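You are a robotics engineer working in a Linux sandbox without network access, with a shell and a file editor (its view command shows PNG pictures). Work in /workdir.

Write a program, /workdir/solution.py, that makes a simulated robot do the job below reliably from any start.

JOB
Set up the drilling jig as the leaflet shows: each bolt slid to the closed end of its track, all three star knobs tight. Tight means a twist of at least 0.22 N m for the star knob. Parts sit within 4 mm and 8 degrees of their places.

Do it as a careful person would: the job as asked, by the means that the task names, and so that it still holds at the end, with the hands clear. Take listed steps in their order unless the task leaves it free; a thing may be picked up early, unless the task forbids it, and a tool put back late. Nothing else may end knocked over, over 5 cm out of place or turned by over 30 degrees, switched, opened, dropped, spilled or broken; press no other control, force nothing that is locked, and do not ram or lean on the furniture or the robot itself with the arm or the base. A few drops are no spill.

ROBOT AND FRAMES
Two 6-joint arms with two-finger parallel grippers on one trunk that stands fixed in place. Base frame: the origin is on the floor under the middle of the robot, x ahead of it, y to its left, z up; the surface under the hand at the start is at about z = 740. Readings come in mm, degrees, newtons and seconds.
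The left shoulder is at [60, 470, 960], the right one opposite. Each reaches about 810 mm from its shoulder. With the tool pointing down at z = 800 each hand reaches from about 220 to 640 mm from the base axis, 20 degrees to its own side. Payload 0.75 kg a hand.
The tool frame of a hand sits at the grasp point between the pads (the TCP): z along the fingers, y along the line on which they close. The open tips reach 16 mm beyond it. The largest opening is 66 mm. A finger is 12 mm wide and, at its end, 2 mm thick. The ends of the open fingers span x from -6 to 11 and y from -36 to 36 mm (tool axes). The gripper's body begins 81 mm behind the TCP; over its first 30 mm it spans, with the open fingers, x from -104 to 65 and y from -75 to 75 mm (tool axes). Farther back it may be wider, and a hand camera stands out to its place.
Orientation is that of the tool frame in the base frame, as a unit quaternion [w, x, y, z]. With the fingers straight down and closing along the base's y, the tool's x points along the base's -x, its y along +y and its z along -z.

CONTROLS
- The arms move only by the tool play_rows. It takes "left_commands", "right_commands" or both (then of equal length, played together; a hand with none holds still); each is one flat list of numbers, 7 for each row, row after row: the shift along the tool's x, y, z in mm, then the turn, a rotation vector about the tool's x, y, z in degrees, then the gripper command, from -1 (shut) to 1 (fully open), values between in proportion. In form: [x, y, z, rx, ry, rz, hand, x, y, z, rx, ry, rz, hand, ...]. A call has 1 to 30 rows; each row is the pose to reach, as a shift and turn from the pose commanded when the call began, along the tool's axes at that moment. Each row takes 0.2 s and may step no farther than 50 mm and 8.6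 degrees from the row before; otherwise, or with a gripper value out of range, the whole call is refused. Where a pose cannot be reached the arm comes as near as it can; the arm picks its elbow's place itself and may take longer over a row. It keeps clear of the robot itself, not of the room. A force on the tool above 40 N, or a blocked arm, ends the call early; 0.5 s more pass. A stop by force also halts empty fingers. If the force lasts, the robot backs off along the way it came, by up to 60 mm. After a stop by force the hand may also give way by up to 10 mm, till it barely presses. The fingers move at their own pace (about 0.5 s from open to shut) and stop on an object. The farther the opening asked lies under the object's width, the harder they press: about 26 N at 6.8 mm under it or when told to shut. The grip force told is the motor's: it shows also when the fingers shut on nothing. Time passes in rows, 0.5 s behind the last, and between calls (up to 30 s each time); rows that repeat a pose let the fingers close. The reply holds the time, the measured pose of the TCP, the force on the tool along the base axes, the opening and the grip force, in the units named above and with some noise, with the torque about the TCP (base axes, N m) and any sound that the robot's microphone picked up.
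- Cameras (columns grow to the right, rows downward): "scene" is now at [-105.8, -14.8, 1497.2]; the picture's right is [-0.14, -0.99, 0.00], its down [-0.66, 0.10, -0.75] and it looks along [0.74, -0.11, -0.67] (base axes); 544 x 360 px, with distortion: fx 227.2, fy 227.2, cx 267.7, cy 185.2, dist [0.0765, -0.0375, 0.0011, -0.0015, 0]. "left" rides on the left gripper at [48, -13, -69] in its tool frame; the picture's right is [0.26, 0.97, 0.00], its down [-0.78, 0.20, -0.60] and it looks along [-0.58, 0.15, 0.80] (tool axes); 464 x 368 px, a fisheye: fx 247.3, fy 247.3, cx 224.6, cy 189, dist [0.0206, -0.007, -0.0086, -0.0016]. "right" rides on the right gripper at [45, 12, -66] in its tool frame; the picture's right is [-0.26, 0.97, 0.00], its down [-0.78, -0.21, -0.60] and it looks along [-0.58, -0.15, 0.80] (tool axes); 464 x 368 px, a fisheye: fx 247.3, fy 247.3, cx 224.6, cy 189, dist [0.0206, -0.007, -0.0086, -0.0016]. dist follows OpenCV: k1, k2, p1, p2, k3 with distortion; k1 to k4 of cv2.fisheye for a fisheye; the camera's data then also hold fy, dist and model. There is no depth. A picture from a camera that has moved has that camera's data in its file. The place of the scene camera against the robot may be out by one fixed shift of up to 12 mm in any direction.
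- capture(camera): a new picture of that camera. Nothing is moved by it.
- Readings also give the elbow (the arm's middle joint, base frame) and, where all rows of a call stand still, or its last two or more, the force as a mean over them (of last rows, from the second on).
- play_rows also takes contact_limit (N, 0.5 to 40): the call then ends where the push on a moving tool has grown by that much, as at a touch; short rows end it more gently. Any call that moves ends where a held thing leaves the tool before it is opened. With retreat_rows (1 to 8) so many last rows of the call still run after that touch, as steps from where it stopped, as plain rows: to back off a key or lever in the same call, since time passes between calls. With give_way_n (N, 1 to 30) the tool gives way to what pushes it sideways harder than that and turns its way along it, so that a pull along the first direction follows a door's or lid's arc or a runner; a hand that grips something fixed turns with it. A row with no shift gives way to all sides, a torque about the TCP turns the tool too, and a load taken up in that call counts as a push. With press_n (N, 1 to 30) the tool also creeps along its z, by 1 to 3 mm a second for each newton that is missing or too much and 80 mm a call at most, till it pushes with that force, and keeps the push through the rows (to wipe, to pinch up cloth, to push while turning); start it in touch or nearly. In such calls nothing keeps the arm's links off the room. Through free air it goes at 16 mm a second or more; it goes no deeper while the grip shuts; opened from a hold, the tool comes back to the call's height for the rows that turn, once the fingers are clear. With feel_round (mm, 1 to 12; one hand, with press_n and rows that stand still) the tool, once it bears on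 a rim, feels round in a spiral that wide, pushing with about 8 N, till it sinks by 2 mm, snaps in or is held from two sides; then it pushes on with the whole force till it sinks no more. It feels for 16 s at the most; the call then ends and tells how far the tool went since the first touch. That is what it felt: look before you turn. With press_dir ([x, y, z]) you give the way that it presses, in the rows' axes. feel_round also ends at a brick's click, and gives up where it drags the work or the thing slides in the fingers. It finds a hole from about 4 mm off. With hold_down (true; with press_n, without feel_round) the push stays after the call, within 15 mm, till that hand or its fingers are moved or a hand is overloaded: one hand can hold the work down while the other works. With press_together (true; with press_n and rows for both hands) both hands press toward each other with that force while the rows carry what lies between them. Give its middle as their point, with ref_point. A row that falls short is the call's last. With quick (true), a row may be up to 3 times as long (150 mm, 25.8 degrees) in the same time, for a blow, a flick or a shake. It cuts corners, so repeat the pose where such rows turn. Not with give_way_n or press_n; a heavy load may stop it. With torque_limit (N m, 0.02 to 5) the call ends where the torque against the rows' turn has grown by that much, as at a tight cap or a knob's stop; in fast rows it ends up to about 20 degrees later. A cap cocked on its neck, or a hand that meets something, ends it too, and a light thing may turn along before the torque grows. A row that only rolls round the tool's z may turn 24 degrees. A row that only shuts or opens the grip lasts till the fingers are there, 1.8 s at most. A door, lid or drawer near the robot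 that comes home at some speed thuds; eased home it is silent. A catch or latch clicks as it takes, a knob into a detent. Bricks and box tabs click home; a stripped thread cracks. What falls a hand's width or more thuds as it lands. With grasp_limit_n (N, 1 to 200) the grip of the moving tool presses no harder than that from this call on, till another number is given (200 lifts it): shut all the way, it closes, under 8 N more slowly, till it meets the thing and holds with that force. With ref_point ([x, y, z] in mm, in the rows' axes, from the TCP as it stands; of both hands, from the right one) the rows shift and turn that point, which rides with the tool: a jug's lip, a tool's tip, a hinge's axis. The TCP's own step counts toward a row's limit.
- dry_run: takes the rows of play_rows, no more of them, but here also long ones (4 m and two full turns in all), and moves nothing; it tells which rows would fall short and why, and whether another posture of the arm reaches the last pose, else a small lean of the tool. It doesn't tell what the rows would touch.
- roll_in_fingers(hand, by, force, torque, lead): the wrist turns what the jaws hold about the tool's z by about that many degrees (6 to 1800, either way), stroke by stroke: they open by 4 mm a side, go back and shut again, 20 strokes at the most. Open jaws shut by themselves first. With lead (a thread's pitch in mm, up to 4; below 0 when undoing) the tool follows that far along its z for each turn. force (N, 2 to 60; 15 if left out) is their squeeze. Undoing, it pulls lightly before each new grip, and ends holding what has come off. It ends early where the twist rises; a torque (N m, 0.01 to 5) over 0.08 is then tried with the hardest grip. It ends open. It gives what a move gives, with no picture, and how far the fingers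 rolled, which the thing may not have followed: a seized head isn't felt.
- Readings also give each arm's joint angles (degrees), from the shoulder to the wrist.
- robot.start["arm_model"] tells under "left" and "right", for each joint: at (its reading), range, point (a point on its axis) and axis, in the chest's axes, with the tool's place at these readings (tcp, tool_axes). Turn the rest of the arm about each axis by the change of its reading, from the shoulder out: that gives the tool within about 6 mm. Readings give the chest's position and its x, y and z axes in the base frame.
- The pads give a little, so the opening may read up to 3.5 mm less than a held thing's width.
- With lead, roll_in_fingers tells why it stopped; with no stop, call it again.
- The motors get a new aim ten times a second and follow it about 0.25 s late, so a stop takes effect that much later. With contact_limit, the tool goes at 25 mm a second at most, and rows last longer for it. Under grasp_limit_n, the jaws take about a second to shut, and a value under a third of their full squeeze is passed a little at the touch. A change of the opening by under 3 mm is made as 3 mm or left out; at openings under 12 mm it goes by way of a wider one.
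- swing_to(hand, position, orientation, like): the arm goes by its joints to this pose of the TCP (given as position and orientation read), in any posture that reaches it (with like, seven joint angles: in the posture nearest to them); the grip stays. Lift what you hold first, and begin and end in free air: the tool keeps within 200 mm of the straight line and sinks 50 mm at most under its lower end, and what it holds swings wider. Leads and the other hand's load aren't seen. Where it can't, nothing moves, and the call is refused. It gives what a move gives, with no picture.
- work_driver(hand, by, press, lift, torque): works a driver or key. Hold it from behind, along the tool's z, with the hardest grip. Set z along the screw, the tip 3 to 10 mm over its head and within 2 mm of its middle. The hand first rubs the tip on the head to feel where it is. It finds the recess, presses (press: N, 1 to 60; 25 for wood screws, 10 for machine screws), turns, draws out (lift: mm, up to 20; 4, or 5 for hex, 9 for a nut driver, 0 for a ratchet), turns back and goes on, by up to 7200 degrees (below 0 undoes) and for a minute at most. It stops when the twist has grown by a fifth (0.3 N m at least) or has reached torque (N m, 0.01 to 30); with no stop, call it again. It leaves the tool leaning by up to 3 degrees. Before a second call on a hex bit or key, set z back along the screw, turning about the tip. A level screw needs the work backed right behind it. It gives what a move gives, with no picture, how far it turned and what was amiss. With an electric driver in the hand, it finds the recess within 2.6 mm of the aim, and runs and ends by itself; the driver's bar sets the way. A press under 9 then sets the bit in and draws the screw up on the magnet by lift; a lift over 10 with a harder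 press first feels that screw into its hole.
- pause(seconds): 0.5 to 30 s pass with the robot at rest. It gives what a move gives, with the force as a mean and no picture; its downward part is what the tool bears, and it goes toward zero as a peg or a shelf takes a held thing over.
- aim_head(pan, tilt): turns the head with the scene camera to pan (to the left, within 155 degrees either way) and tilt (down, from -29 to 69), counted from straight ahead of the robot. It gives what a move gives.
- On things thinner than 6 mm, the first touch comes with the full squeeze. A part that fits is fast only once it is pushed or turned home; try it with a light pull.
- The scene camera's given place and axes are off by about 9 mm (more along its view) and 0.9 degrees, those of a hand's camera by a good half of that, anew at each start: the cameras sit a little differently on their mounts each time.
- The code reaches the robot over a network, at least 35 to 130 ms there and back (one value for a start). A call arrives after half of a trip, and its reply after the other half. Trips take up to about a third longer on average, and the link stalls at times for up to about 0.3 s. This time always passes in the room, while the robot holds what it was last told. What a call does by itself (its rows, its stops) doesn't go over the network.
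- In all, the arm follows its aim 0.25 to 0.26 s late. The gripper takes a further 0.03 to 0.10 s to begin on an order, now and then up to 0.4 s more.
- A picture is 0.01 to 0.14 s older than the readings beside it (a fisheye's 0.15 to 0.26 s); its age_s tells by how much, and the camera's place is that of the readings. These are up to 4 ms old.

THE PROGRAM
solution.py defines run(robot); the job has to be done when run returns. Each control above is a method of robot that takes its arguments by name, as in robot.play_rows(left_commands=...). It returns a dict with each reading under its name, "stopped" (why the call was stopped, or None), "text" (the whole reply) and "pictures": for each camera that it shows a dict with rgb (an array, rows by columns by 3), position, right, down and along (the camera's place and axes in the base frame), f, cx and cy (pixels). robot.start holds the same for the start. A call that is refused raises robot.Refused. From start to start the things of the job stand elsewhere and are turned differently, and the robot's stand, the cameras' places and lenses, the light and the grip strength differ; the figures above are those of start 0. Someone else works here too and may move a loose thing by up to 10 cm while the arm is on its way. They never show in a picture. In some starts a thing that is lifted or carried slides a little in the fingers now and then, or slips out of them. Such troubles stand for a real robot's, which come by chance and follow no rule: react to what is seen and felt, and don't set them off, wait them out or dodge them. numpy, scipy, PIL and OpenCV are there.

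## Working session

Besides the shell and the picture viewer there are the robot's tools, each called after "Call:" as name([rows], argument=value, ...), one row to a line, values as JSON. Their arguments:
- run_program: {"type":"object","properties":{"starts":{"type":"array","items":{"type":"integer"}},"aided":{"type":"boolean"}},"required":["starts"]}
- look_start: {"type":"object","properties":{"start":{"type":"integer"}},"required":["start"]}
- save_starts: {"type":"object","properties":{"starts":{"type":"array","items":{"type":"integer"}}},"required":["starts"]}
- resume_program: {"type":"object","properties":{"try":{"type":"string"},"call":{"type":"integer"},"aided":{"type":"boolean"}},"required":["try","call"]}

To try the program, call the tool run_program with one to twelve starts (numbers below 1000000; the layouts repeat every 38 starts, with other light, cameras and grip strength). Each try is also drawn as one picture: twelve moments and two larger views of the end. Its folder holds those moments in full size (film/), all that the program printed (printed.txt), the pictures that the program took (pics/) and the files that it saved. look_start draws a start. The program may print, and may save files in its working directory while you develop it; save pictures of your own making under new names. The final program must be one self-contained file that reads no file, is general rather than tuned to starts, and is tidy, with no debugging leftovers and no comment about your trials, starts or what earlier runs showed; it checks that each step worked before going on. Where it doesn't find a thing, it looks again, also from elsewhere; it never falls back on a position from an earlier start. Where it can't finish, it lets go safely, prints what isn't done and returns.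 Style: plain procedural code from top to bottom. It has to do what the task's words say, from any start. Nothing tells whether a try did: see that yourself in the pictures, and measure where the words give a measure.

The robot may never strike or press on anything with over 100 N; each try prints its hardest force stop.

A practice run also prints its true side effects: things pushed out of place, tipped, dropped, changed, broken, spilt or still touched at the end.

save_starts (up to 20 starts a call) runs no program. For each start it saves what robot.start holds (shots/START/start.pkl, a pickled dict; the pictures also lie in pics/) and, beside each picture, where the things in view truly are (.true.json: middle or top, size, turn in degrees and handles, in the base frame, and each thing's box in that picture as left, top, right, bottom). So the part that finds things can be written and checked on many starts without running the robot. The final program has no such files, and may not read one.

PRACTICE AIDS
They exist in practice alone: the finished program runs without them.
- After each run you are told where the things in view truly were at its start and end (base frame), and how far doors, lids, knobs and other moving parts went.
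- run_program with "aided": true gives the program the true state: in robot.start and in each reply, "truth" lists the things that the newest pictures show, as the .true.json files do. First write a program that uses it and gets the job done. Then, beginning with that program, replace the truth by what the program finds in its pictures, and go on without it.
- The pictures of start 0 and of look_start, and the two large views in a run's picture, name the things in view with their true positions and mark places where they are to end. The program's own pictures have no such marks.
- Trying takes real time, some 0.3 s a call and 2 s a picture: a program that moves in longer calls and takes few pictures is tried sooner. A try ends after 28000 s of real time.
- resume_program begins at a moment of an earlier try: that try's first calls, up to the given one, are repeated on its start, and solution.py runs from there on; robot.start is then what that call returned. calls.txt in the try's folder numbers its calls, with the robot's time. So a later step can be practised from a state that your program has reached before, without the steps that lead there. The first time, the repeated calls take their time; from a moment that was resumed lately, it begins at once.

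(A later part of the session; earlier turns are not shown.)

Call:
run_program(starts=[1,4,5,6,8,9], aided=true)

```text
start 1: the program ran to its end; ended at 1346 s after 870 calls; force stops 0; side effects: none; picture: runs/028_start1/film.png
truly, at the start (base frame, mm): jig base middle [555.0, 80.0, 753.0], turned -90.0 degrees; backing insert middle [445.0, -380.0, 745.0], turned 4.0 degrees; jig fence middle [500.0, -169.0, 765.0], turned 180.0 degrees; fence stop middle [516.0, -296.0, 760.0], turned 159.0 degrees; track bolt middle [411.0, 339.0, 769.0], turned -32.0 degrees; track bolt middle [456.0, 385.0, 769.0], turned 44.0 degrees; track bolt middle [590.0, 322.0, 769.0], turned -90.0 degrees; star knob middle [442.0, 292.0, 767.0], turned 83.0 degrees; star knob middle [515.0, 398.0, 767.0], turned 90.0 degrees; star knob middle [574.0, 396.0, 767.0], turned 67.0 degrees; knob board middle [515.0, 360.0, 744.0], turned -90.0 degrees
truly, at the end (base frame, mm): jig base middle [404.0, 83.0, 753.0], turned -110.0 degrees; backing insert middle [358.0, 78.0, 760.0], turned -110.0 degrees; jig fence middle [450.0, 67.0, 782.0], turned -109.0 degrees; fence stop middle [433.0, 115.0, 792.0], turned -110.0 degrees; star knob middle [439.0, 112.0, 834.0], turned -43.0 degrees; star knob middle [502.0, 154.0, 802.0], turned 50.0 degrees; star knob middle [435.0, -34.0, 802.0], turned 96.0 degrees; knob board middle [515.0, 360.0, 744.0], turned -90.0 degrees; fence board middle [500.0, -220.0, 761.0], turned -90.0 degrees
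Trouble: the stop does not go on
The jig is set up.

start 4: the program ran to its end; ended at 479 s after 305 calls; force stops 3, the hardest at 40 N; side effects: none; picture: runs/028_start4/film.png
truly, at the start (base frame, mm): jig base middle [547.0, 44.0, 753.0], turned -8.0 degrees; backing insert middle [521.0, -382.0, 754.0], turned 44.0 degrees; jig fence middle [546.0, -216.0, 765.0], turned -161.0 degrees; fence stop middle [394.0, -407.0, 755.0], turned 120.0 degrees; track bolt middle [506.0, 220.0, 769.0], turned -63.0 degrees; track bolt middle [565.0, 222.0, 769.0], turned -90.0 degrees; track bolt middle [640.0, 222.0, 769.0], turned -90.0 degrees; star knob middle [471.0, 270.0, 767.0], turned 14.0 degrees; star knob middle [565.0, 298.0, 767.0], turned 90.0 degrees; star knob middle [689.0, 339.0, 758.0], turned -8.0 degrees; knob board middle [565.0, 260.0, 744.0], turned -90.0 degrees
truly, at the end (base frame, mm): jig base middle [601.0, 309.0, 753.0], turned -9.0 degrees; backing insert middle [614.0, 264.0, 760.0], turned -9.0 degrees; jig fence middle [546.0, -216.0, 765.0], turned -161.0 degrees; fence stop middle [394.0, -407.0, 755.0], turned 120.0 degrees; track bolt middle [483.0, 181.0, 745.0], turned -109.0 degrees; track bolt middle [488.0, 231.0, 778.0], turned 171.0 degrees; track bolt middle [644.0, 435.0, 769.0], turned -100.0 degrees; star knob middle [484.0, 507.0, 767.0], turned 6.0 degrees; star knob middle [581.0, 520.0, 767.0], turned 81.0 degrees; star knob middle [727.0, 408.0, 758.0], turned 52.0 degrees; knob board middle [576.0, 485.0, 744.0], turned -99.0 degrees; fence board middle [550.0, -320.0, 761.0], turned -90.0 degrees
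Trouble: the left arm was stopped (stopped in row 1 (left hand): the force on the tool passed its limit at 40 N (the readings are from after the stop); the commanded pose is now the measured one)
Trouble: the left arm was stopped (stopped in row 4 (left hand): the force on the tool passed its limit at 40 N (the readings are from after the stop); the commanded pose is now the measured one)
Trouble: the left arm was stopped (stopped in row 5 (left hand): the force on the tool passed its limit at 40 N (the readings are from after the stop); the commanded pose is now the measured one)
Trouble: a bolt is not where it was
Trouble: the first bolt does not enter its track
Trouble: the first bolt cannot be reached
Trouble: the first bolt cannot be reached
Trouble: the first bolt cannot be reached
Trouble: the first bolt cannot be reached
Trouble: the first bolt cannot be reached
Trouble: the first bolt cannot be reached
Trouble: the first bolt cannot be reached
Trouble: the first bolt cannot be reached
Trouble: the first bolt cannot be reached
Trouble: the first bolt cannot be reached
Trouble: the first bolt cannot be reached
Not done: the first bolt, the second bolt, the fence, the first knob, the second knob, the third bolt, the stop, the third knob

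start 5: the program ran to its end; ended at 1068 s after 621 calls; force stops 2, the hardest at 49 N; side effects: none; picture: runs/028_start5/film.png
truly, at the start (base frame, mm): jig base middle [514.0, 125.0, 753.0], turned -177.0 degrees; jig fence middle [491.0, -170.0, 765.0], turned 179.0 degrees; fence stop middle [480.0, -272.0, 760.0], turned 99.0 degrees; track bolt middle [440.0, 323.0, 769.0], turned -90.0 degrees; track bolt middle [515.0, 323.0, 769.0], turned -90.0 degrees; star knob middle [439.0, 368.0, 767.0], turned 41.0 degrees; star knob middle [525.0, 271.0, 758.0], turned -10.0 degrees; star knob middle [590.0, 398.0, 767.0], turned 90.0 degrees; knob board middle [515.0, 360.0, 744.0], turned -90.0 degrees; fence board middle [490.0, -220.0, 761.0], turned -91.0 degrees
truly, at the end (base frame, mm): jig base middle [355.0, 130.0, 752.0], turned -180.0 degrees; backing insert middle [334.0, 172.0, 759.0], turned -180.0 degrees; jig fence middle [317.0, -20.0, 776.0], turned 115.0 degrees; fence stop middle [480.0, -272.0, 760.0], turned 99.0 degrees; track bolt middle [455.0, 62.0, 778.0], turned -1.0 degrees; track bolt middle [454.0, 101.0, 778.0], turned 180.0 degrees; star knob middle [439.0, 369.0, 767.0], turned 41.0 degrees; star knob middle [389.0, 251.0, 758.0], turned -163.0 degrees; star knob middle [590.0, 398.0, 767.0], turned 90.0 degrees; knob board middle [515.0, 361.0, 744.0], turned -90.0 degrees; fence board middle [490.0, -220.0, 761.0], turned -91.0 degrees
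Trouble: the first bolt is not in its track
Trouble: the left arm was stopped (stopped in row 2 (left hand): the force on the tool passed its limit at 46 N (the readings are from after the stop); the commanded pose is now the measured one)
Trouble: the fence sticks on its way down
Trouble: the right arm was stopped (stopped in row 14 (right hand): the arm was blocked; the commanded pose is now the measured one)
Trouble: a fence is not where it was
Trouble: the second bolt cannot be reached
Trouble: the second bolt cannot be reached
Trouble: the second bolt cannot be reached
Trouble: the second bolt cannot be reached
Trouble: the second bolt cannot be reached
Trouble: the base is not where it was
Trouble: the first bolt is not in its track
Trouble: the left arm was stopped (stopped in row 10 (left hand): the force on the tool passed its limit at 49 N (the readings are from after the stop); the commanded pose is now the measured one)
Trouble: a bolt is not where it was
Trouble: the bolt could not be taken
Trouble: the left arm was stopped (stopped in row 9 (left hand): the held thing left the tool; the commanded pose is now the measured one)
Not done: the first bolt, the second bolt, the fence, the first knob, the second knob, the third bolt, the stop, the third knob

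start 6: the program ran to its end; ended at 2426 s after 1439 calls; force stops 0; side effects: none; picture: runs/028_start6/film.png
truly, at the start (base frame, mm): jig base middle [474.0, 27.0, 753.0], turned 50.0 degrees; backing insert middle [583.0, -403.0, 750.0], turned -46.0 degrees; jig fence middle [500.0, -219.0, 765.0], turned -180.0 degrees; fence stop middle [497.0, -319.0, 760.0], turned -128.0 degrees; track bolt middle [436.0, 296.0, 769.0], turned -113.0 degrees; track bolt middle [515.0, 273.0, 769.0], turned -90.0 degrees; track bolt middle [567.0, 270.0, 769.0], turned 50.0 degrees; star knob middle [455.0, 345.0, 767.0], turned 114.0 degrees; star knob middle [515.0, 348.0, 767.0], turned 90.0 degrees; star knob middle [620.0, 374.0, 767.0], turned 106.0 degrees; knob board middle [515.0, 310.0, 744.0], turned -90.0 degrees; fence board middle [500.0, -270.0, 761.0], turned -90.0 degrees
truly, at the end (base frame, mm): jig base middle [359.0, 35.0, 753.0], turned 61.0 degrees; backing insert middle [405.0, 33.0, 762.0], turned -119.0 degrees; jig fence middle [317.0, 59.0, 781.0], turned 61.0 degrees; fence stop middle [325.0, 9.0, 791.0], turned 61.0 degrees; star knob middle [318.0, 12.0, 836.0], turned 45.0 degrees; star knob middle [347.0, 156.0, 803.0], turned 84.0 degrees; star knob middle [249.0, -19.0, 799.0], turned -43.0 degrees; knob board middle [515.0, 310.0, 744.0], turned -90.0 degrees; fence board middle [500.0, -270.0, 761.0], turned -90.0 degrees
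Trouble: the second bolt does not enter its track
Trouble: the third knob is not on its bolt
Trouble: no knob can be brought to its place
Trouble: no knob can be brought to its place
Trouble: no knob can be brought to its place
Trouble: no knob can be brought to its place
Trouble: no knob can be brought to its place
Trouble: no knob can be brought to its place
Trouble: no knob can be brought to its place
Trouble: no knob can be brought to its place
Trouble: no knob can be brought to its place
Trouble: no knob can be brought to its place
Trouble: no knob can be brought to its place
Trouble: no knob can be brought to its place
Trouble: no knob can be brought to its place
Trouble: no knob can be brought to its place
Not done: the third knob

start 8: the program ran to its end; ended at 2500 s after 1604 calls; force stops 0; side effects: none; picture: runs/028_start8/film.png
truly, at the start (base frame, mm): jig base middle [555.0, 72.0, 753.0], turned -176.0 degrees; backing insert middle [554.0, -410.0, 745.0], turned -126.0 degrees; jig fence middle [550.0, -219.0, 765.0], turned -180.0 degrees; fence stop middle [435.0, -377.0, 756.0], turned -23.0 degrees; track bolt middle [496.0, 241.0, 769.0], turned -102.0 degrees; track bolt middle [565.0, 273.0, 769.0], turned -90.0 degrees; track bolt middle [640.0, 273.0, 769.0], turned -90.0 degrees; star knob middle [461.0, 337.0, 767.0], turned -26.0 degrees; star knob middle [560.0, 334.0, 767.0], turned -86.0 degrees; star knob middle [636.0, 331.0, 767.0], turned -87.0 degrees; knob board middle [565.0, 310.0, 744.0], turned -90.0 degrees; fence board middle [550.0, -270.0, 761.0], turned -90.0 degrees
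truly, at the end (base frame, mm): jig base middle [381.0, -10.0, 752.0], turned 139.0 degrees; backing insert middle [393.0, 35.0, 760.0], turned -131.0 degrees; jig fence middle [545.0, -237.0, 765.0], turned -176.0 degrees; fence stop middle [438.0, -393.0, 756.0], turned -27.0 degrees; track bolt middle [426.0, -111.0, 778.0], turned 138.0 degrees; track bolt middle [411.0, -127.0, 778.0], turned -42.0 degrees; track bolt middle [376.0, 138.0, 776.0], turned 147.0 degrees; star knob middle [461.0, 337.0, 767.0], turned -26.0 degrees; star knob middle [560.0, 334.0, 767.0], turned -86.0 degrees; star knob middle [636.0, 331.0, 767.0], turned -87.0 degrees; fence board middle [548.0, -288.0, 761.0], turned -86.0 degrees; knob board middle [565.0, 310.0, 744.0], turned -90.0 degrees
Trouble: the first bolt is not in its track
Trouble: the second bolt is not in its track
Trouble: the bolt could not be taken
Trouble: a bolt is not where it was
Trouble: the bolt could not be taken
Trouble: the bolt could not be taken
Trouble: the bolt could not be taken
Trouble: the bolt could not be taken
Trouble: the bolt could not be taken
Trouble: the bolt could not be taken
Trouble: the bolt could not be taken
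Trouble: the bolt could not be taken
Trouble: the bolt could not be taken
Trouble: the bolt could not be taken
Trouble: the bolt could not be taken
Trouble: a bolt is not where it was
Not done: the second bolt, the fence, the first knob, the second knob, the third bolt, the stop, the third knob

start 9: the program ran to its end; ended at 2200 s after 1366 calls; force stops 11, the hardest at 42 N; side effects: jig stop on the floor; picture: runs/028_start9/film.png
truly, at the start (base frame, mm): jig base middle [452.0, -85.0, 753.0], turned -92.0 degrees; backing insert middle [481.0, -478.0, 753.0], turned -117.0 degrees; jig fence middle [504.0, -320.0, 765.0], turned 176.0 degrees; fence stop middle [604.0, -464.0, 756.0], turned -3.0 degrees; track bolt middle [393.0, 235.0, 760.0], turned -92.0 degrees; track bolt middle [523.0, 192.0, 769.0], turned -180.0 degrees; track bolt middle [594.0, 170.0, 769.0], turned -94.0 degrees; star knob middle [449.0, 220.0, 767.0], turned -172.0 degrees; star knob middle [523.0, 249.0, 767.0], turned 86.0 degrees; star knob middle [598.0, 244.0, 767.0], turned 86.0 degrees; knob board middle [521.0, 212.0, 744.0], turned -94.0 degrees; fence board middle [501.0, -370.0, 761.0], turned -94.0 degrees
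truly, at the end (base frame, mm): jig base middle [403.0, -488.0, 753.0], turned -150.0 degrees; backing insert middle [365.0, -462.0, 760.0], turned -150.0 degrees; jig fence middle [426.0, -530.0, 782.0], turned -149.0 degrees; fence stop middle [552.0, -809.0, 18.0], turned -162.0 degrees; track bolt middle [393.0, 235.0, 760.0], turned -92.0 degrees; star knob middle [351.0, -597.0, 808.0], turned -146.0 degrees; star knob middle [368.0, -26.0, 758.0], turned 118.0 degrees; star knob middle [523.0, -496.0, 802.0], turned -6.0 degrees; fence board middle [392.0, -755.0, 761.0], turned -82.0 degrees; knob board middle [521.0, 212.0, 744.0], turned -94.0 degrees
Trouble: no insert can be brought to its place
Trouble: a knob is not where it was
Trouble: the second knob is not on its bolt
Trouble: the base is not where it was
Trouble: the second knob does not go on
Trouble: the right arm was stopped (stopped in row 1 (right hand): the force on the tool passed its limit at 40 N (the readings are from after the stop); the commanded pose is now the measured one)
Trouble: the right arm was stopped (stopped in row 1 (right hand): the force on the tool passed its limit at 40 N (the readings are from after the stop); the commanded pose is now the measured one)
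Trouble: the right arm was stopped (stopped in row 1 (right hand): the force on the tool passed its limit at 42 N (the readings are from after the stop); the commanded pose is now the measured one)
Trouble: the right arm was stopped (stopped in row 1 (right hand): the force on the tool passed its limit at 40 N (the readings are from after the stop); the commanded pose is now the measured one)
Trouble: the right arm was stopped (stopped in row 1 (right hand): the force on the tool passed its limit at 40 N (the readings are from after the stop); the commanded pose is now the measured one)
Trouble: the right arm was stopped (stopped in row 1 (right hand): the force on the tool passed its limit at 40 N (the readings are from after the stop); the commanded pose is now the measured one)
Trouble: the right arm was stopped (stopped in row 1 (right hand): the force on the tool passed its limit at 40 N (the readings are from after the stop); the commanded pose is now the measured one)
Trouble: the right arm was stopped (stopped in row 1 (right hand): the force on the tool passed its limit at 40 N (the readings are from after the stop); the commanded pose is now the measured one)
Trouble: the right arm was stopped (stopped in row 1 (right hand): the force on the tool passed its limit at 40 N (the readings are from after the stop); the commanded pose is now the measured one)
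Trouble: the right arm was stopped (stopped in row 1 (right hand): the force on the tool passed its limit at 40 N (the readings are from after the stop); the commanded pose is now the measured one)
Trouble: the right arm was stopped (stopped in row 4 (right hand): the force on the tool passed its limit at 40 N (the readings are from after the stop); the commanded pose is now the measured one)
Not done: the second knob, the third bolt, the stop, the third knob
```

```bash
cd /workdir; ls; wc -l src/*.py; cat src/j_fitting.py
```

```text
__pycache__
build.py
dev.py
devtail.py
edge.py
geo.py
k.sh
kin.py
lib.py
mod.py
mont.py
n.sh
off.py
pics
runs
shots
solution.py
src
start0
t1.py
t10.py
t11.py
t12.py
t13.py
t14.py
t15.py
t16.py
t17.py
t18.py
t19.py
t2.py
t20.py
t21.py
t22.py
t3.py
t4.py
t5.py
t6.py
t7.py
t8.py
t9.py
tab.py
tmp
v.py
x1.py
x2.py
x3.py
x4.py
x5.py
x6.py
x7.py
x8.py
  143 src/a_geometry.py
  175 src/b_models.py
   85 src/b_parts.py
  203 src/c_vision.py
  192 src/d_motion.py
  108 src/e_calibration.py
  186 src/f_survey.py
  146 src/g_plan.py
  208 src/h_handling.py
   55 src/i_base.py
  311 src/j_fitting.py
   32 src/k_steps.py
   85 src/z_run.py
 1929 total
# ---------------------------------------------------------------- fitting the parts

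BOLT_Y, THIRD_BOLT_X = TRACK_END - 10.5, FENCE_END + 10.5
SEATS = {'fence': shift(0, BOLT_Y - FENCE_HOLE, BASE_TOP)}
SEATS['stop'] = SEATS['fence'] @ shift(THIRD_BOLT_X, FENCE_TRACK, FENCE_TOP)
PECKS = [(0, 0, 0), (0, 0, 0), (1.6, 0, 0), (-1.6, 0, 0), (0, 1.6, 0), (0, -1.6, 0), (0, 0, 0.9), (0, 0, -0.9)]
WIGGLE = np.r_[np.c_[circle(3, 8), np.tile([1, 1, -1, -1], 2)], np.zeros((1, 3))]


def see_jig(cell, view):
    """The pose of the base as one close view has it, and as the fence and the stop imply it once they are on."""
    jig = {'base': see_base(cell, view)}
    for kind, spread in (('fence', [2, 2, 0.8, 0.3, 0.3, 1]), ('stop', [3, 1, 0.8, 0.5, 0.5, 2])):
        for part in others(cell):
            if part['kind'] == kind and part['state'] == 'fitted':
                pose = jig['base'] @ inv(cell['base']) @ part['pose']
                fit = refine([view], KINDS[kind], pose, spread, (10, 7, 5, 3, 2, 2), screens=screens_of(cell, part))
                pose = fit['pose'] if fit['match'] > 0.3 else pose
                x, y, *_, yaw = gap(jig['base'], pose)
                part['pose'] = cell['base'] @ flat(x, y, yaw, SEATS[kind][2, 3])
                jig[kind] = pose @ inv(SEATS[kind])
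                say('  ', kind, gap(jig['base'] @ SEATS[kind], pose), fit['match']); overlay(view, kind, pose)
    return jig


def best_way(cell, arm, step):
    """The way of a step, with the held part turned to the twin that suits the arm and its camera best."""
    ways = step['way'] @ KINDS[step['kind']]['twins'][:, None]
    tools = cell['base'] @ ways @ arm['grip']
    cost = tool_costs(arm, tools, arm['span'] + 8, terrain(height_map(cell, others(cell)))).max(1)
    if not np.isfinite(cost.min()):
        raise Trouble(f"{step['name']} cannot be fitted as it is held")
    return ways[(cost + 2 * looking_away(ways[:, 0] @ arm['grip'])).argmin()]


def sight(cell, arm, step):
    """Look at the held part and the jig together; return the jig's pose as what bears the part implies it."""
    view = snap(arm)
    see_load(arm, view)
    return see_jig(cell, view)[step['on']]


def sink(arm, goal, point, height):
    """Lower the held part to a height over the goal, with a wiggle where it is held up; tell whether it got there."""
    wiggles = 0
    for _ in range(14):
        off = offset(tool(arm), goal, point)
        say('  sink', off, pressing(arm, point))
        if off[2] < height:
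            return True
        if pressing(arm, point) < 3.5:
            trim(arm, goal, point, int(height < 0 < off[2]))
            ease(arm, -2.5 * UP)
        elif wiggles < 2:
            swivel(arm, point, WIGGLE)
            wiggles += 1
        else:
            break
    return False


def thread_on(cell, arm, step):
    """Lower the held part until it has passed the rim of its pocket or the tip of its bolt; return the tool's pose at the seat."""
    seat = best_way(cell, arm, step)[-1]
    go(cell, arm, cell['base'] @ shift(z=step['rim'] + 22) @ seat @ arm['grip'], rest=2)
    jig, middle = sight(cell, arm, step), spot(seat, *step['point'])
    for x, y, yaw in PECKS:
        rim = shift(*middle + 0.5 * step['toward']) @ flat(x, y, yaw, step['rim']) @ shift(*-middle) @ seat
        poise(arm, jig @ shift(z=4.5) @ rim @ arm['grip'], spot(inv(arm['grip']), *step['point']))
        jig = sight(cell, arm, step)
        goal, point = jig @ rim @ arm['grip'], spot(inv(arm['grip']), *step['point'])
        say(' hover', x, y, yaw, offset(tool(arm), goal, point))
        if norm(offset(tool(arm), goal, point)[:2]) < 3.5:
            trim(arm, goal, point)
            if sink(arm, goal, point, -4.5):
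                return jig @ shift(*1.5 * step['toward']) @ seat @ arm['grip'], point
        ease(arm, (8 + pressing(arm, point)) * UP)
    raise Trouble(f"{step['name']} does not go on")


def lay_in(cell, arm, step):
    """Lower the insert into its pocket, or the fence or the stop over the bolts."""
    goal, point = thread_on(cell, arm, step)
    for height in (12, 0):
        if offset(aimed(arm), goal, point)[2] > height:
            trim(arm, goal, point, 1)
            ease(arm, (height - 1.5 - offset(aimed(arm), goal, point)[2]) * UP)
    if not sink(arm, goal, point, 2.2):
        raise Trouble(f"{step['name']} sticks on its way down")
    step['part'] = arm['load']
    let_go(arm, arm['span'] + 10, 'fitted')
    step['part']['pose'] = nearest_twin(step['kind'], cell['base'] @ step['way'][-1], step['part']['pose'])


def see_fitted(cell, view, part, guesses, spread):
    """Find a fitted part among some guessed poses."""
    screens = screens_of(cell, part) + [planes @ inv(cell['base']) for planes in BASE['solids'] if part['kind'] == 'bolt']
    fit = search([view], KINDS[part['kind']], guesses, np.zeros((1, 3)), 1.2, spread, min(len(guesses), 4), (8, 6, 4, 3, 2, 2), screens)
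    overlay(view, part['kind'], fit['pose'])
    return fit


def give_up_on(cell, step, fit, reason):
    """Take a part that is not in its place for a loose or a lost one, so that the step is begun anew."""
    if fit['match'] > 0.5:
        step['part'].update(pose=fit['pose'], state='loose')
    else:
        lose(cell, step['part'])
    step['part'] = None
    raise Trouble(f"{step['name']} {reason}")


def check_seat(cell, step):
    """See that a part lies flat on its seat."""
    view = look_at(cell, centre(step['part']), 190)[1]
    seat = see_jig(cell, view)[step['on']] @ step['way'][-1]
    fit = see_fitted(cell, view, step['part'], [seat], [3, 3, 3, 3, 3, 3])
    off = gap(seat, fit['pose'])
    say(' seat', off, fit['match'])
    if fit['match'] < 0.25 or abs(off[2]) > 3.5 or norm(off[3:5]) > 5 or norm(off[:2]) > 9:
        give_up_on(cell, step, fit, 'does not lie on its seat')


# ---------------------------------------------------------------- the bolts

PUSH_OPENING = 36.0
PUSHES = np.array([shift(0, -4, TRACK_DEPTH + 5 + abs(pitch) / 12) @ turn('z', yaw) @ turn('x', lean) @ turn('y', pitch)
                   @ turn('z', 90 - 90 * s) @ DOWN @ shift(-PAD_X, s * PUSH_OPENING / 2, -16)
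                   for yaw in span(20, 10) for lean in (2, 10, 20) for pitch in span(36, 12) for s in (-1, 1)])


def enter_track(cell, arm, step):
    """Put the bolt's head into the mouth of a track, until it can stand there by itself.

    Its nose is set lightly against the track's end, a little too high, and slides down until it slips in.
    """
    mouth = best_way(cell, arm, step)[0]

    def at(depth, height):
        return jig @ shift(*depth * step['toward'] + height * UP) @ mouth @ arm['grip']

    jig = cell['base']
    go(cell, arm, at(-10, 22), rest=2)
    jig = sight(cell, arm, step)
    for lowest in (-0.8, -2, 0.5, -0.8, -3, 0.5):
        along = jig[:3, :3] @ step['toward']
        poise(arm, at(-7, lowest + 6), spot(inv(arm['grip'])))
        jig = sight(cell, arm, step)
        point = spot(inv(arm['grip']))
        for depth in (-1.5, 4.5):
            off = offset(tool(arm), at(depth, lowest + 5), point)
            ease(arm, -(off[:3] @ along) * along - max(off[2], 0) * UP)
            say('  near', gap(at(0, 0) @ inv(arm['grip']), tool(arm) @ inv(arm['grip'])))
            trim(arm, shift(*(offset(tool(arm), at(0, 0), point)[:3] @ along) * along) @ at(0, 0), point, 2 * (depth < 0))
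        for _ in range(7):
            if offset(tool(arm), at(0, lowest), point)[2] < 0 or pressing(arm, point) > 3.2:
                break
            ease(arm, 0.5 * along - 1.5 * UP)
            say('  enter', gap(at(0, 0) @ inv(arm['grip']), tool(arm) @ inv(arm['grip'])), pressing(arm, point))
        ease(arm, 3 * along + (max(pressing(arm, point), 0) + 0.3) * UP)
        ease(arm, (1 - offset(aimed(arm), at(16, 0), point)[:3] @ along) * along, rest=2)
        view = snap(arm)
        jig = see_jig(cell, view)[step['on']]
        off = offset(view['tool'], at(0, 0), point)[:3]
        say(' entered', gap(at(0, 0) @ inv(arm['grip']), view['tool'] @ inv(arm['grip'])))
        if off @ along > 11 and abs(off[2]) < 3.5:
            step['part'] = arm['load']
            let_go(arm, 24, 'fitted')
            step['part']['pose'] = cell['base'] @ shift(*(off @ along) * step['toward']) @ mouth
            return
        ease(arm, -24 * along, step=4)
    raise Trouble(f"{step['name']} does not enter its track")


def track_to_go(cell, view, step, reach):
    """How far a bolt in its track is seen to be from the closed end; return that and the jig's pose."""
    jig, seat = see_jig(cell, view)[step['on']], step['way'][-1]
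    guess = spot(inv(cell['base'] @ seat) @ step['part']['pose'])[1]
    for reach in (reach, 200):
        places = np.unique(np.clip(guess + span(reach, 1), spot(inv(seat) @ step['way'][0])[1], 2))
        fit = see_fitted(cell, view, step['part'], [jig @ seat @ shift(y=y) for y in places], [0.7, 3, 0.7, 2, 1, 1])
        say(' in track', gap(jig @ seat, fit['pose']), fit['match'])
        if fit['match'] > 0.27:
            y = spot(inv(jig @ seat) @ fit['pose'])[1]
            step['part']['pose'] = cell['base'] @ seat @ shift(y=y)
            return -y, jig
    give_up_on(cell, step, fit, 'is not in its track')


def push_home(cell, step):
    """Push a bolt along its track, low on its shank and with the inside of one finger, so that it cannot bind."""
    seat, bolt = step['way'][-1], step['part']
    left = norm(spot(bolt['pose']) - spot(cell['base'] @ seat))
    tools = np.array([seat @ shift(y=-y) for y in np.linspace(left + 8, 0, 5)])[:, None] @ PUSHES
    land = terrain(height_map(cell, others(cell, bolt)))
    costs = np.array([tool_costs(cell[side], cell['base'] @ tools, PUSH_OPENING, land).max(0) for side in SIDES])
    costs += looking_away(tools).max(0) + 2 * PUSHES[:, 0, 1] ** 2
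    costs += [[0.5 * (norm(spot(tool(cell[side])) - spot(bolt['pose'])) > 150)] for side in SIDES]
    a, k = np.unravel_index(costs.argmin(), costs.shape)
    say('push', a, costs.min(), 180 - tilt(PUSHES[k]))
    if not np.isfinite(costs[a, k]):
        raise Trouble(f"{step['name']} cannot be reached")
    arm = cell[list(SIDES)[a]]

    def at(to_go, height=0):
        return jig @ seat @ shift(0, -to_go, height) @ PUSHES[k]

    jig, arm['opening'] = cell['base'], PUSH_OPENING
    go(cell, arm, at(left + 10, 38), rest=2)
    left, jig = track_to_go(cell, snap(arm), step, 12)
    for _ in range(4):
        if left < 1.5:
            return
        glide(arm, at(left + 9, 36), step=10)
        poise(arm, at(left + 9, 0.5), (0, 0, 16))
        for to_go in np.linspace(left, 4, 2 + int(left / 45)):
            glide(arm, at(to_go), step=7, rest=1)
        jig = see_jig(cell, snap(arm))[step['on']]
        for to_go in (0, -2, -3):
            trim(arm, at(to_go), (0, 0, 16), 1)
        glide(arm, at(8, 2), step=8)
        glide(arm, at(8, 34), step=10, rest=2)
        bolt['pose'] = cell['base'] @ seat
        left, jig = track_to_go(cell, snap(arm), step, 40)
    if left > 2.5:
        raise Trouble(f"{step['name']} does not reach the end of its track")


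# ---------------------------------------------------------------- the knobs

ROLL_LIMIT, TWIST, KNOB_OPENING = 166.0, 0.33, 56.0
KNOB_HOLD = shift(z=KNOB_HEIGHT + 1) @ DOWN


def start_knob(cell, arm, step):
    """Set a knob on its bolt and, pressing lightly, turn it as far as the wrist goes, so that the thread takes."""
    goal, point = thread_on(cell, arm, step)
    ease(arm, -np.clip(offset(aimed(arm), goal, point)[2] - 4.5, 0, 4) * UP)
    say(' pressing', offset(tool(arm), goal, point), pressing(arm, point), arm['q'][5])
    roll(arm, ROLL_LIMIT)
    step['part'] = arm['load']
    step['part'].update(pose=tool(arm) @ inv(arm['grip']), state='fitted')
    arm['load'] = None
    set_fingers(arm, KNOB_OPENING)


def see_knob(cell, arm, step):
    """Look at a knob on its bolt, with the camera toward the jig; return its seat and how it stands off that."""
    turns = np.arange(-ROLL_LIMIT, ROLL_LIMIT, 10)
    tools = inv(cell['base']) @ tool(arm) @ np.array([turn('z', angle - arm['q'][5]) for angle in turns])
    roll(arm, turns[(turns / 1000 - tools[:, :2, 0] @ unit(tools[0, :2, 3])).argmin()])
    view, knob = snap(arm), step['part']
    jig = see_jig(cell, view)
    seat = jig[step['on']] @ step['way'][-1]
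    guesses = [seat @ shift(z=z) @ turn('z', yaw) for z in (0, 3.5, 7) for yaw in range(0, 60, 6)]
    fit = see_fitted(cell, view, knob, guesses, belief(seat, (0, 0, 30), [2, 2, 3, 1.5, 1.5, 8]))
    off = gap(seat, fit['pose'])
    say(' knob', off, fit['match'], gap(jig[step['track']] @ step['way'][-1], fit['pose'])[:2])
    if fit['match'] < 0.3 or norm(off[:2]) > 6 or off[2] > 11:
        give_up_on(cell, step, fit, 'is not on its bolt')
    knob['pose'] = fit['pose']
    return jig[step['track']] @ step['way'][-1], off[2]


def tighten(cell, step):
    """Turn a knob stroke by stroke until it is tight, drawing its bolt toward the closed end all the while."""
    knob, seat = step['part'], cell['base'] @ step['way'][-1]
    arm = min((cell[side] for side in SIDES), key=lambda arm: norm(spot(tool(arm)) - spot(seat)))
    if norm(spot(tool(arm)) - spot(seat @ KNOB_HOLD)) > 20:
        holds = seat @ KINDS['knob']['twins'] @ KNOB_HOLD
        arm = min((cell[side] for side in SIDES), key=lambda arm: strain(arm, holds).min())
        if not np.isfinite(strain(arm, holds).min()):
            raise Trouble(f"{step['name']} cannot be reached")
        arm['opening'] = KNOB_OPENING
        go(cell, arm, shift(z=25) @ holds[strain(arm, holds).argmin()], rest=2)
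    tight, idle, loosened = False, [], 0
    for _ in range(20):
        seat, height = see_knob(cell, arm, step)
        toward = cell['base'][:3, :3] @ step['toward']
        to_go = (spot(seat) - spot(knob['pose'])) @ toward
        if tight and height < 3 and to_go < 2.2 + 0.6 * loosened:
            let_go(arm, KNOB_OPENING)
            return
        axis = spot(knob['pose'], z=30) + np.clip(to_go + 0.7, 0.7, 3.5) * toward
        holds = flat(*axis[:2], heading(knob['pose']), seat[2, 3] + 1) @ KINDS['knob']['twins'] @ KNOB_HOLD
        angles = joints_for(arm, holds)[:, 5]
        first = (np.where(np.abs(angles) < ROLL_LIMIT, angles if tight else -angles, -999)).argmax()
        idle.append(abs(roll(arm, angles[first])))
        if norm(offset(tool(arm), holds[first], (0, 0, 8)) * [1, 1, 1, 2, 2, 0]) > 4:
            glide(arm, holds[first], step=6, rest=1)
        trim(arm, holds[first], (0, 0, 8), 2)
        say('  hold', offset(tool(arm), holds[first], (0, 0, 8)), 'to go', to_go, 'idle', idle[-1])
        set_fingers(arm, 0)
        if arm['width'] < 30:
            raise Trouble(f"{step['name']} is not between the fingers")
        if tight:
            roll(arm, angles[first] - 150)
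            tight, loosened = False, loosened + 1
        else:
            twist = roll(arm, ROLL_LIMIT - 25, torque_limit=0.18) - np.median(idle)
            say('  stroke', arm['q'][5], twist, arm['width'])
            for _ in range(7 * bool(arm['reply']['stopped'])):
                twist = roll(arm, min(arm['aim'][5] + 6, ROLL_LIMIT + 4), rest=2) - np.median(idle)
                say('  twist', arm['q'][5], twist, arm['width'])
                if not 0.1 < twist < TWIST + 0.05:
                    break
            tight = twist > TWIST
        set_fingers(arm, KNOB_OPENING)
    raise Trouble(f"{step['name']} does not get tight")
```

```bash
cd /workdir; cat src/d_motion.py; cat src/z_run.py; cat src/k_steps.py
```

```text
# ---------------------------------------------------------------- moving an arm

FRICTION = np.array([0.25, 0.6, 0.4, 0.03, 0.03, 0.08])


def read_pose(reply, side):
    w, x, y, z = reply[side + '_orientation']
    pose = shift(*reply[side + '_position'])
    pose[:3, :3] = Rotation.from_quat([x, y, z, w]).as_matrix()
    return pose


def new_arm(robot, side):
    pose = read_pose(robot.start, side)
    q = inverse(side, pose)
    return {'robot': robot, 'side': side, 'errors': np.zeros(9), 'command': pose, 'q': q, 'aim': q,
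            'way': np.zeros(6), 'sag': np.zeros(6), 'friction': FRICTION.copy(), 'opening': FULL_WIDTH,
            'width': robot.start[side + '_width'], 'reply': robot.start, 'load': None, 'mount': None,
            'given_mount': inv(pose) @ given_place(robot.start['pictures'][side])}


def tool(arm):
    return true_pose(arm['side'], arm['errors'], arm['q'])


def aimed(arm):
    """Where the tool would be if nothing held it back."""
    return true_pose(arm['side'], arm['errors'], arm['aim'])


def note(arm, reply):
    arm['reply'], arm['width'] = reply, reply[arm['side'] + '_width']
    arm['q'] = inverse(arm['side'], read_pose(reply, arm['side']))


def resume(arm):
    """After the robot has moved the arm by itself, take the command to be where the arm now is."""
    arm.update(aim=arm['q'], way=np.zeros(6), sag=np.zeros(6), command=forward(arm['side'], arm['q']))


def drive(arm, path, free=True, pace=(45.0, 8.0), rest=0, **options):
    """Play a path of joint angles, leading each joint by what its sag and friction will hold back.

    In free air the lag that remains at the end corrects the estimates of both.
    """
    side, before, old_way = arm['side'], arm['q'], arm['way']
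    poses = [arm['command']]
    for q in path:
        arm['way'] = np.where(np.abs(q - arm['aim']) > 0.01, np.sign(q - arm['aim']), arm['way'])
        arm['aim'] = q
        pose = forward(side, q + arm['sag'] + arm['way'] * arm['friction'])
        step = gap(poses[-1], pose)
        poses += between(poses[-1], pose, 1 + int(max(norm(step[:3]) / pace[0], norm(step[3:]) / pace[1])))
    poses = poses[1:] + poses[-1:] * rest
    for first in range(0, len(poses), 30):
        rows = [[*gap(arm['command'], pose), 2 * arm['opening'] / FULL_WIDTH - 1] for pose in poses[first:first + 30]]
        reply = arm['robot'].play_rows(**{side + '_commands': [float(v) for v in np.ravel(rows)]}, **options)
        arm['command'] = poses[first:first + 30][-1]
        note(arm, reply)
        if reply['stopped']:
            resume(arm)
            if 'torque_limit' in options and 'torque' in reply['stopped']:
                return
            raise Trouble(f"the {side} arm was stopped ({reply['stopped']})")
    if free:
        late = np.clip(arm['aim'] - arm['q'], -2, 2)
        turned_back = (arm['way'] * old_way < 0) & (norm((arm['q'] - before)[:3]) < 4)
        share = 0.35 * turned_back * np.clip(late, -0.5, 0.5)
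        arm['friction'] = np.clip(arm['friction'] + share * arm['way'], 0.5 * FRICTION, 1.7 * FRICTION)
        arm['sag'] = arm['sag'] + late - share
        arm['aim'] = arm['q']


def glide(arm, goal, step=15.0, **options):
    """Move the tool along a straight line."""
    start = aimed(arm)
    way = gap(start, goal)
    path = between(start, goal, 1 + int(max(norm(way[:3]) / step, norm(way[3:]) / 6)))
    drive(arm, joints_for(arm, np.array(path)), **options)


def settle(arm, goal, point=(0, 0, 0), within=(2.0, 4.0)):
    """Bring a point that rides with the tool near to where the goal pose has it, sideways and in height."""
    for _ in range(4):
        now = tool(arm)
        miss, askew = spot(goal, *point) - spot(now, *point), norm(gap(now, goal)[3:])
        if norm(miss[:2]) < within[0] and abs(miss[2]) < within[1] and askew < 1.2:
            break
        q = joints_for(arm, goal)
        drive(arm, [np.where(np.abs(q - arm['q']) > [0.08, 0.15, 0.2, 0.25, 0.25, 0.25], q, arm['q'])])


def offset(pose, goal, point):
    """How far a point that rides with a pose is from where the goal has it, and the turn, along the room's axes."""
    return np.r_[spot(pose, *point) - spot(goal, *point), goal[:3, :3] @ gap(goal, pose)[3:]]


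def ease(arm, way, step=3.0, free=False, **options):
    """Shift the tool's aim by a short way along the room's axes."""
    glide(arm, shift(*way) @ aimed(arm), step, free=free, **options)


def swivel(arm, point, moves):
    """Shift a point of the tool by x and y and turn it about the upright, with the wrist alone, which does not stick."""
    now = tool(arm)
    rates = [offset(true_pose(arm['side'], arm['errors'], arm['q'] + step), now, point)[[0, 1, 5]] for step in np.eye(6)[3:]]
    drive(arm, [arm['aim'] + np.r_[0, 0, 0, move @ inv(rates)] for move in np.array(moves)], free=False)


def trim(arm, goal, point, tries=3):
    """Line a point of the tool up with a pose, at whatever height it is."""
    for _ in range(tries):
        off = offset(tool(arm), goal, point)
        if norm(off[:2]) < 0.4 and abs(off[5]) < 0.3:
            break
        swivel(arm, point, [-off[[0, 1, 5]]])


def poise(arm, goal, point):
    """Come straight down on a pose, so that the joints are set for going on downward."""
    glide(arm, shift(z=10) @ goal, step=8, rest=1)
    settle(arm, shift(z=10) @ goal, point)
    ease(arm, -offset(tool(arm), goal, point)[2] * UP, free=True)
    trim(arm, goal, point, 1)


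def pressing(arm, point):
    """How far under a point of the tool its aim lies; each millimetre makes about two newtons."""
    return offset(tool(arm), aimed(arm), point)[2]


def roll(arm, angle, **options):
    """Turn the last joint alone to an angle; return the twist that the tool meets there."""
    drive(arm, np.linspace(arm['aim'], np.r_[arm['aim'][:5], angle], 2 + int(abs(angle - arm['aim'][5]) / 110))[1:],
          free=False, pace=(45.0, 21.0), **options)
    return arm['reply'][arm['side'] + '_ft_torque'][2]


def reachable(arm, pose):
    """The pose, drawn in toward the shoulder if the wrist could not get that far."""
    wrist = spot(pose, z=-HAND) - shoulder(arm['side']) - arm['errors'][6:]
    excess = norm(wrist[:2]) - np.sqrt(598.0 ** 2 - wrist[2] ** 2)
    return shift(*-max(excess, 0) * unit(wrist[:2])) @ pose


def sweep_of(arm, start, goal):
    """The tool's poses when the joints turn evenly from one pose to another."""
    first, last = joints_for(arm, np.array([start, goal]))
    count = 2 + int(max(np.abs(last - first).max() / 7, norm(spot(goal) - spot(start)) / 30))
    return np.array([true_pose(arm['side'], arm['errors'], q) for q in np.linspace(first, last, count + 1)])


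def travel(arm, goal, height, **options):
    """Go up to a height, over to the goal by the joints, and down to it."""
    start = tool(arm)
    ends = [reachable(arm, shift(z=max(height - pose[2, 3], 0)) @ pose) for pose in (start, goal)]
    path = between(start, ends[0], 1 + int(norm(spot(ends[0]) - spot(start)) / 20))
    way = sweep_of(arm, *ends)
    for pose, level in zip(way[1:], np.linspace(ends[0][2, 3], ends[1][2, 3], len(way))[1:]):
        path.append(reachable(arm, shift(z=max(level - pose[2, 3], 0)) @ pose))
    path += between(ends[1], goal, 1 + int(norm(spot(ends[1]) - spot(goal)) / 20))
    path = joints_for(arm, np.array(path))
    path[:, 3:] = np.clip(path[:, 3:], JOINT_LOW[3:] - 4, JOINT_HIGH[3:] + 4)
    drive(arm, path, **options)


def set_fingers(arm, opening, **options):
    if opening == arm['opening'] and abs(arm['width'] - opening) < 2:
        return
    arm['opening'] = float(opening)
    row = [0.0] * 6 + [2 * arm['opening'] / FULL_WIDTH - 1]
    note(arm, arm['robot'].play_rows(**{arm['side'] + '_commands': row}, **options))


def park(arm):
    home = shift(330, 470 * SIDES[arm['side']], 960) @ DOWN
    if norm(spot(tool(arm)) - spot(home)) > 40:
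        travel(arm, home, 930)


def snap(arm):
    """A view from the hand's camera."""
    side = arm['side']
    picture = arm['robot'].capture(camera=side)['pictures'][side]
    arm['q'] = inverse(side, given_place(picture) @ inv(arm['given_mount']))
    view = develop(picture, None if arm['mount'] is None else tool(arm) @ arm['mount'])
    view['q'], view['tool'] = arm['q'], tool(arm)
    if arm['mount'] is not None:
        mask_fingers(view, arm['mount'], arm['width'])
    return view


# ---------------------------------------------------------------- the job

def get_bearings(cell):
    """Learn how the cameras and arms are off, and where the large things lie."""
    for side in SIDES:
        park(cell[side])
        set_fingers(cell[side], FULL_WIDTH)
        find_mount(cell[side])
    cell['robot'].aim_head(pan=0, tilt=52)
    scene = look_over(cell)
    cell['base'] = in_scene(scene, BASE, (490, 40, TABLE), range(0, 360, 6))['pose']
    cell['base places'].append([*cell['base'][:2, 3], heading(cell['base'])])
    for side in SIDES:
        calibrate(cell, cell[side], 4)
        park(cell[side])
    find_large_things(cell, scene)


def free_hands(cell):
    """Put back what a hand still holds, and draw the hands up."""
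    for arm in (cell[side] for side in SIDES):
        if arm['load'] and not holding(arm):
            arm['load']['pose'] = tool(arm) @ inv(arm['grip'])
            lose(cell, arm['load'])
            arm['load'] = None
        if arm['load']:
            set_down(cell, arm, arm['origin'])
        elif tool(arm)[2, 3] < TABLE + 130:
            let_go(arm, min(arm['width'] + 12, FULL_WIDTH))


def regain_bearings(cell, steps):
    """After a trouble, find the base again, and have the bolts that are not yet covered checked once more."""
    try:
        see_jig(cell, look_at(cell, spot(cell['base'], z=BASE_TOP), 230)[1])
    except Trouble:
        make_room(cell, None)
        move_base(cell, in_scene(look_over(cell), BASE, spot(cell['base']), heading(cell['base']) + span(60, 6))['pose'])
        see_jig(cell, look_at(cell, spot(cell['base'], z=BASE_TOP), 200)[1])
    for step in [step for step in steps if step['part']][::-1]:
        if step['kind'] != 'bolt':
            break
        step['done'] = False


def do_step(cell, step):
    if step['part'] is None:
        step['place'](cell, fetch(cell, step), step)
    step['finish'](cell, step)
    step['done'] = True


def run(robot):
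    cell = {'robot': robot, 'sightings': [], 'base places': [], 'parts': [], 'fixtures': {},
            'last seen': [], 'false leads': [], 'vain searches': 0}
    cell.update({side: new_arm(robot, side) for side in SIDES})
    steps = steps_of_leaflet()
    work(cell, steps)


def work(cell, steps):
    for _ in range(16):
        try:
            if 'edge' in cell:
                free_hands(cell)
                regain_bearings(cell, steps)
            else:
                get_bearings(cell)
            take_stock(cell)
            arrange_base(cell, [step for step in steps if not step['done']])
            for step in steps:
                if not step['done']:
                    do_step(cell, step)
            break
        except (Trouble, cell['robot'].Refused) as trouble:
            print('Trouble:', trouble)
    for _ in range(3):
        try:
            free_hands(cell)
            make_room(cell, None)
            break
        except (Trouble, cell['robot'].Refused) as trouble:
            print('Trouble:', trouble)
    undone = [step['name'] for step in steps if not step['done']]
    print('Not done: ' + ', '.join(undone) if undone else 'The jig is set up.')
# ---------------------------------------------------------------- the leaflet's steps

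def steps_of_leaflet():
    """The steps in their order.

    Each has a name, a kind of part, what bears that part, a routine that places it and one that finishes and checks the step,
    the part's way on the base, which ends at its seat, and the direction toward the closed end of the track concerned.
    A part from above meets a rim or a bolt's tip at some height over its seat; a bolt's way begins at the track's mouth.
    """
    def step(name, kind, on, routines, way, toward, **more):
        return dict(more, name=name, kind=kind, on=on, place=routines[0], finish=routines[1], way=np.array(way),
                    toward=np.array([*toward, 0.0]), part=None, done=False)

    def laid(name, kind, on, seat, toward, rim, point=(0, 0, 0)):
        return step(name, kind, on, (lay_in, check_seat), [shift(z=rim + 15) @ seat, seat], toward, rim=rim, point=point)

    def bolt(name, on, seat, toward, length):
        return step(name, 'bolt', on, (enter_track, push_home), [seat @ shift(y=-k * length) for k in (1, 0.5, 0)], toward)

    def knob(name, on, track, seat, toward):
        return step(name, 'knob', on, (start_knob, tighten), [shift(z=29) @ seat, seat], toward, rim=14, point=(0, 0, 0), track=track)

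    sides = (('first', -TRACK_X), ('second', TRACK_X))
    return [laid('the insert', 'insert', 'base', shift(*POCKET, BASE_TOP - POCKET_DEPTH), (0, 0), 10),
            *[bolt(f'the {name} bolt', 'base', shift(x, BOLT_Y, BASE_TOP - TRACK_DEPTH), (0, 1), BOLT_Y + 111) for name, x in sides],
            laid('the fence', 'fence', 'base', SEATS['fence'], (0, 1), 32, (0, FENCE_HOLE, 0)),
            *[knob(f'the {name} knob', 'fence', 'base', shift(x, BOLT_Y, BASE_TOP + FLANGE_TOP), (0, 1)) for name, x in sides],
            bolt('the third bolt', 'fence', SEATS['stop'] @ shift(z=-TRACK_DEPTH) @ turn('z', 90), (-1, 0), 161 - THIRD_BOLT_X),
            laid('the stop', 'stop', 'fence', SEATS['stop'], (-1, -1), 32),
            knob('the third knob', 'stop', 'fence', SEATS['stop'] @ shift(z=STOP_PLATE), (-1, 0))]
```

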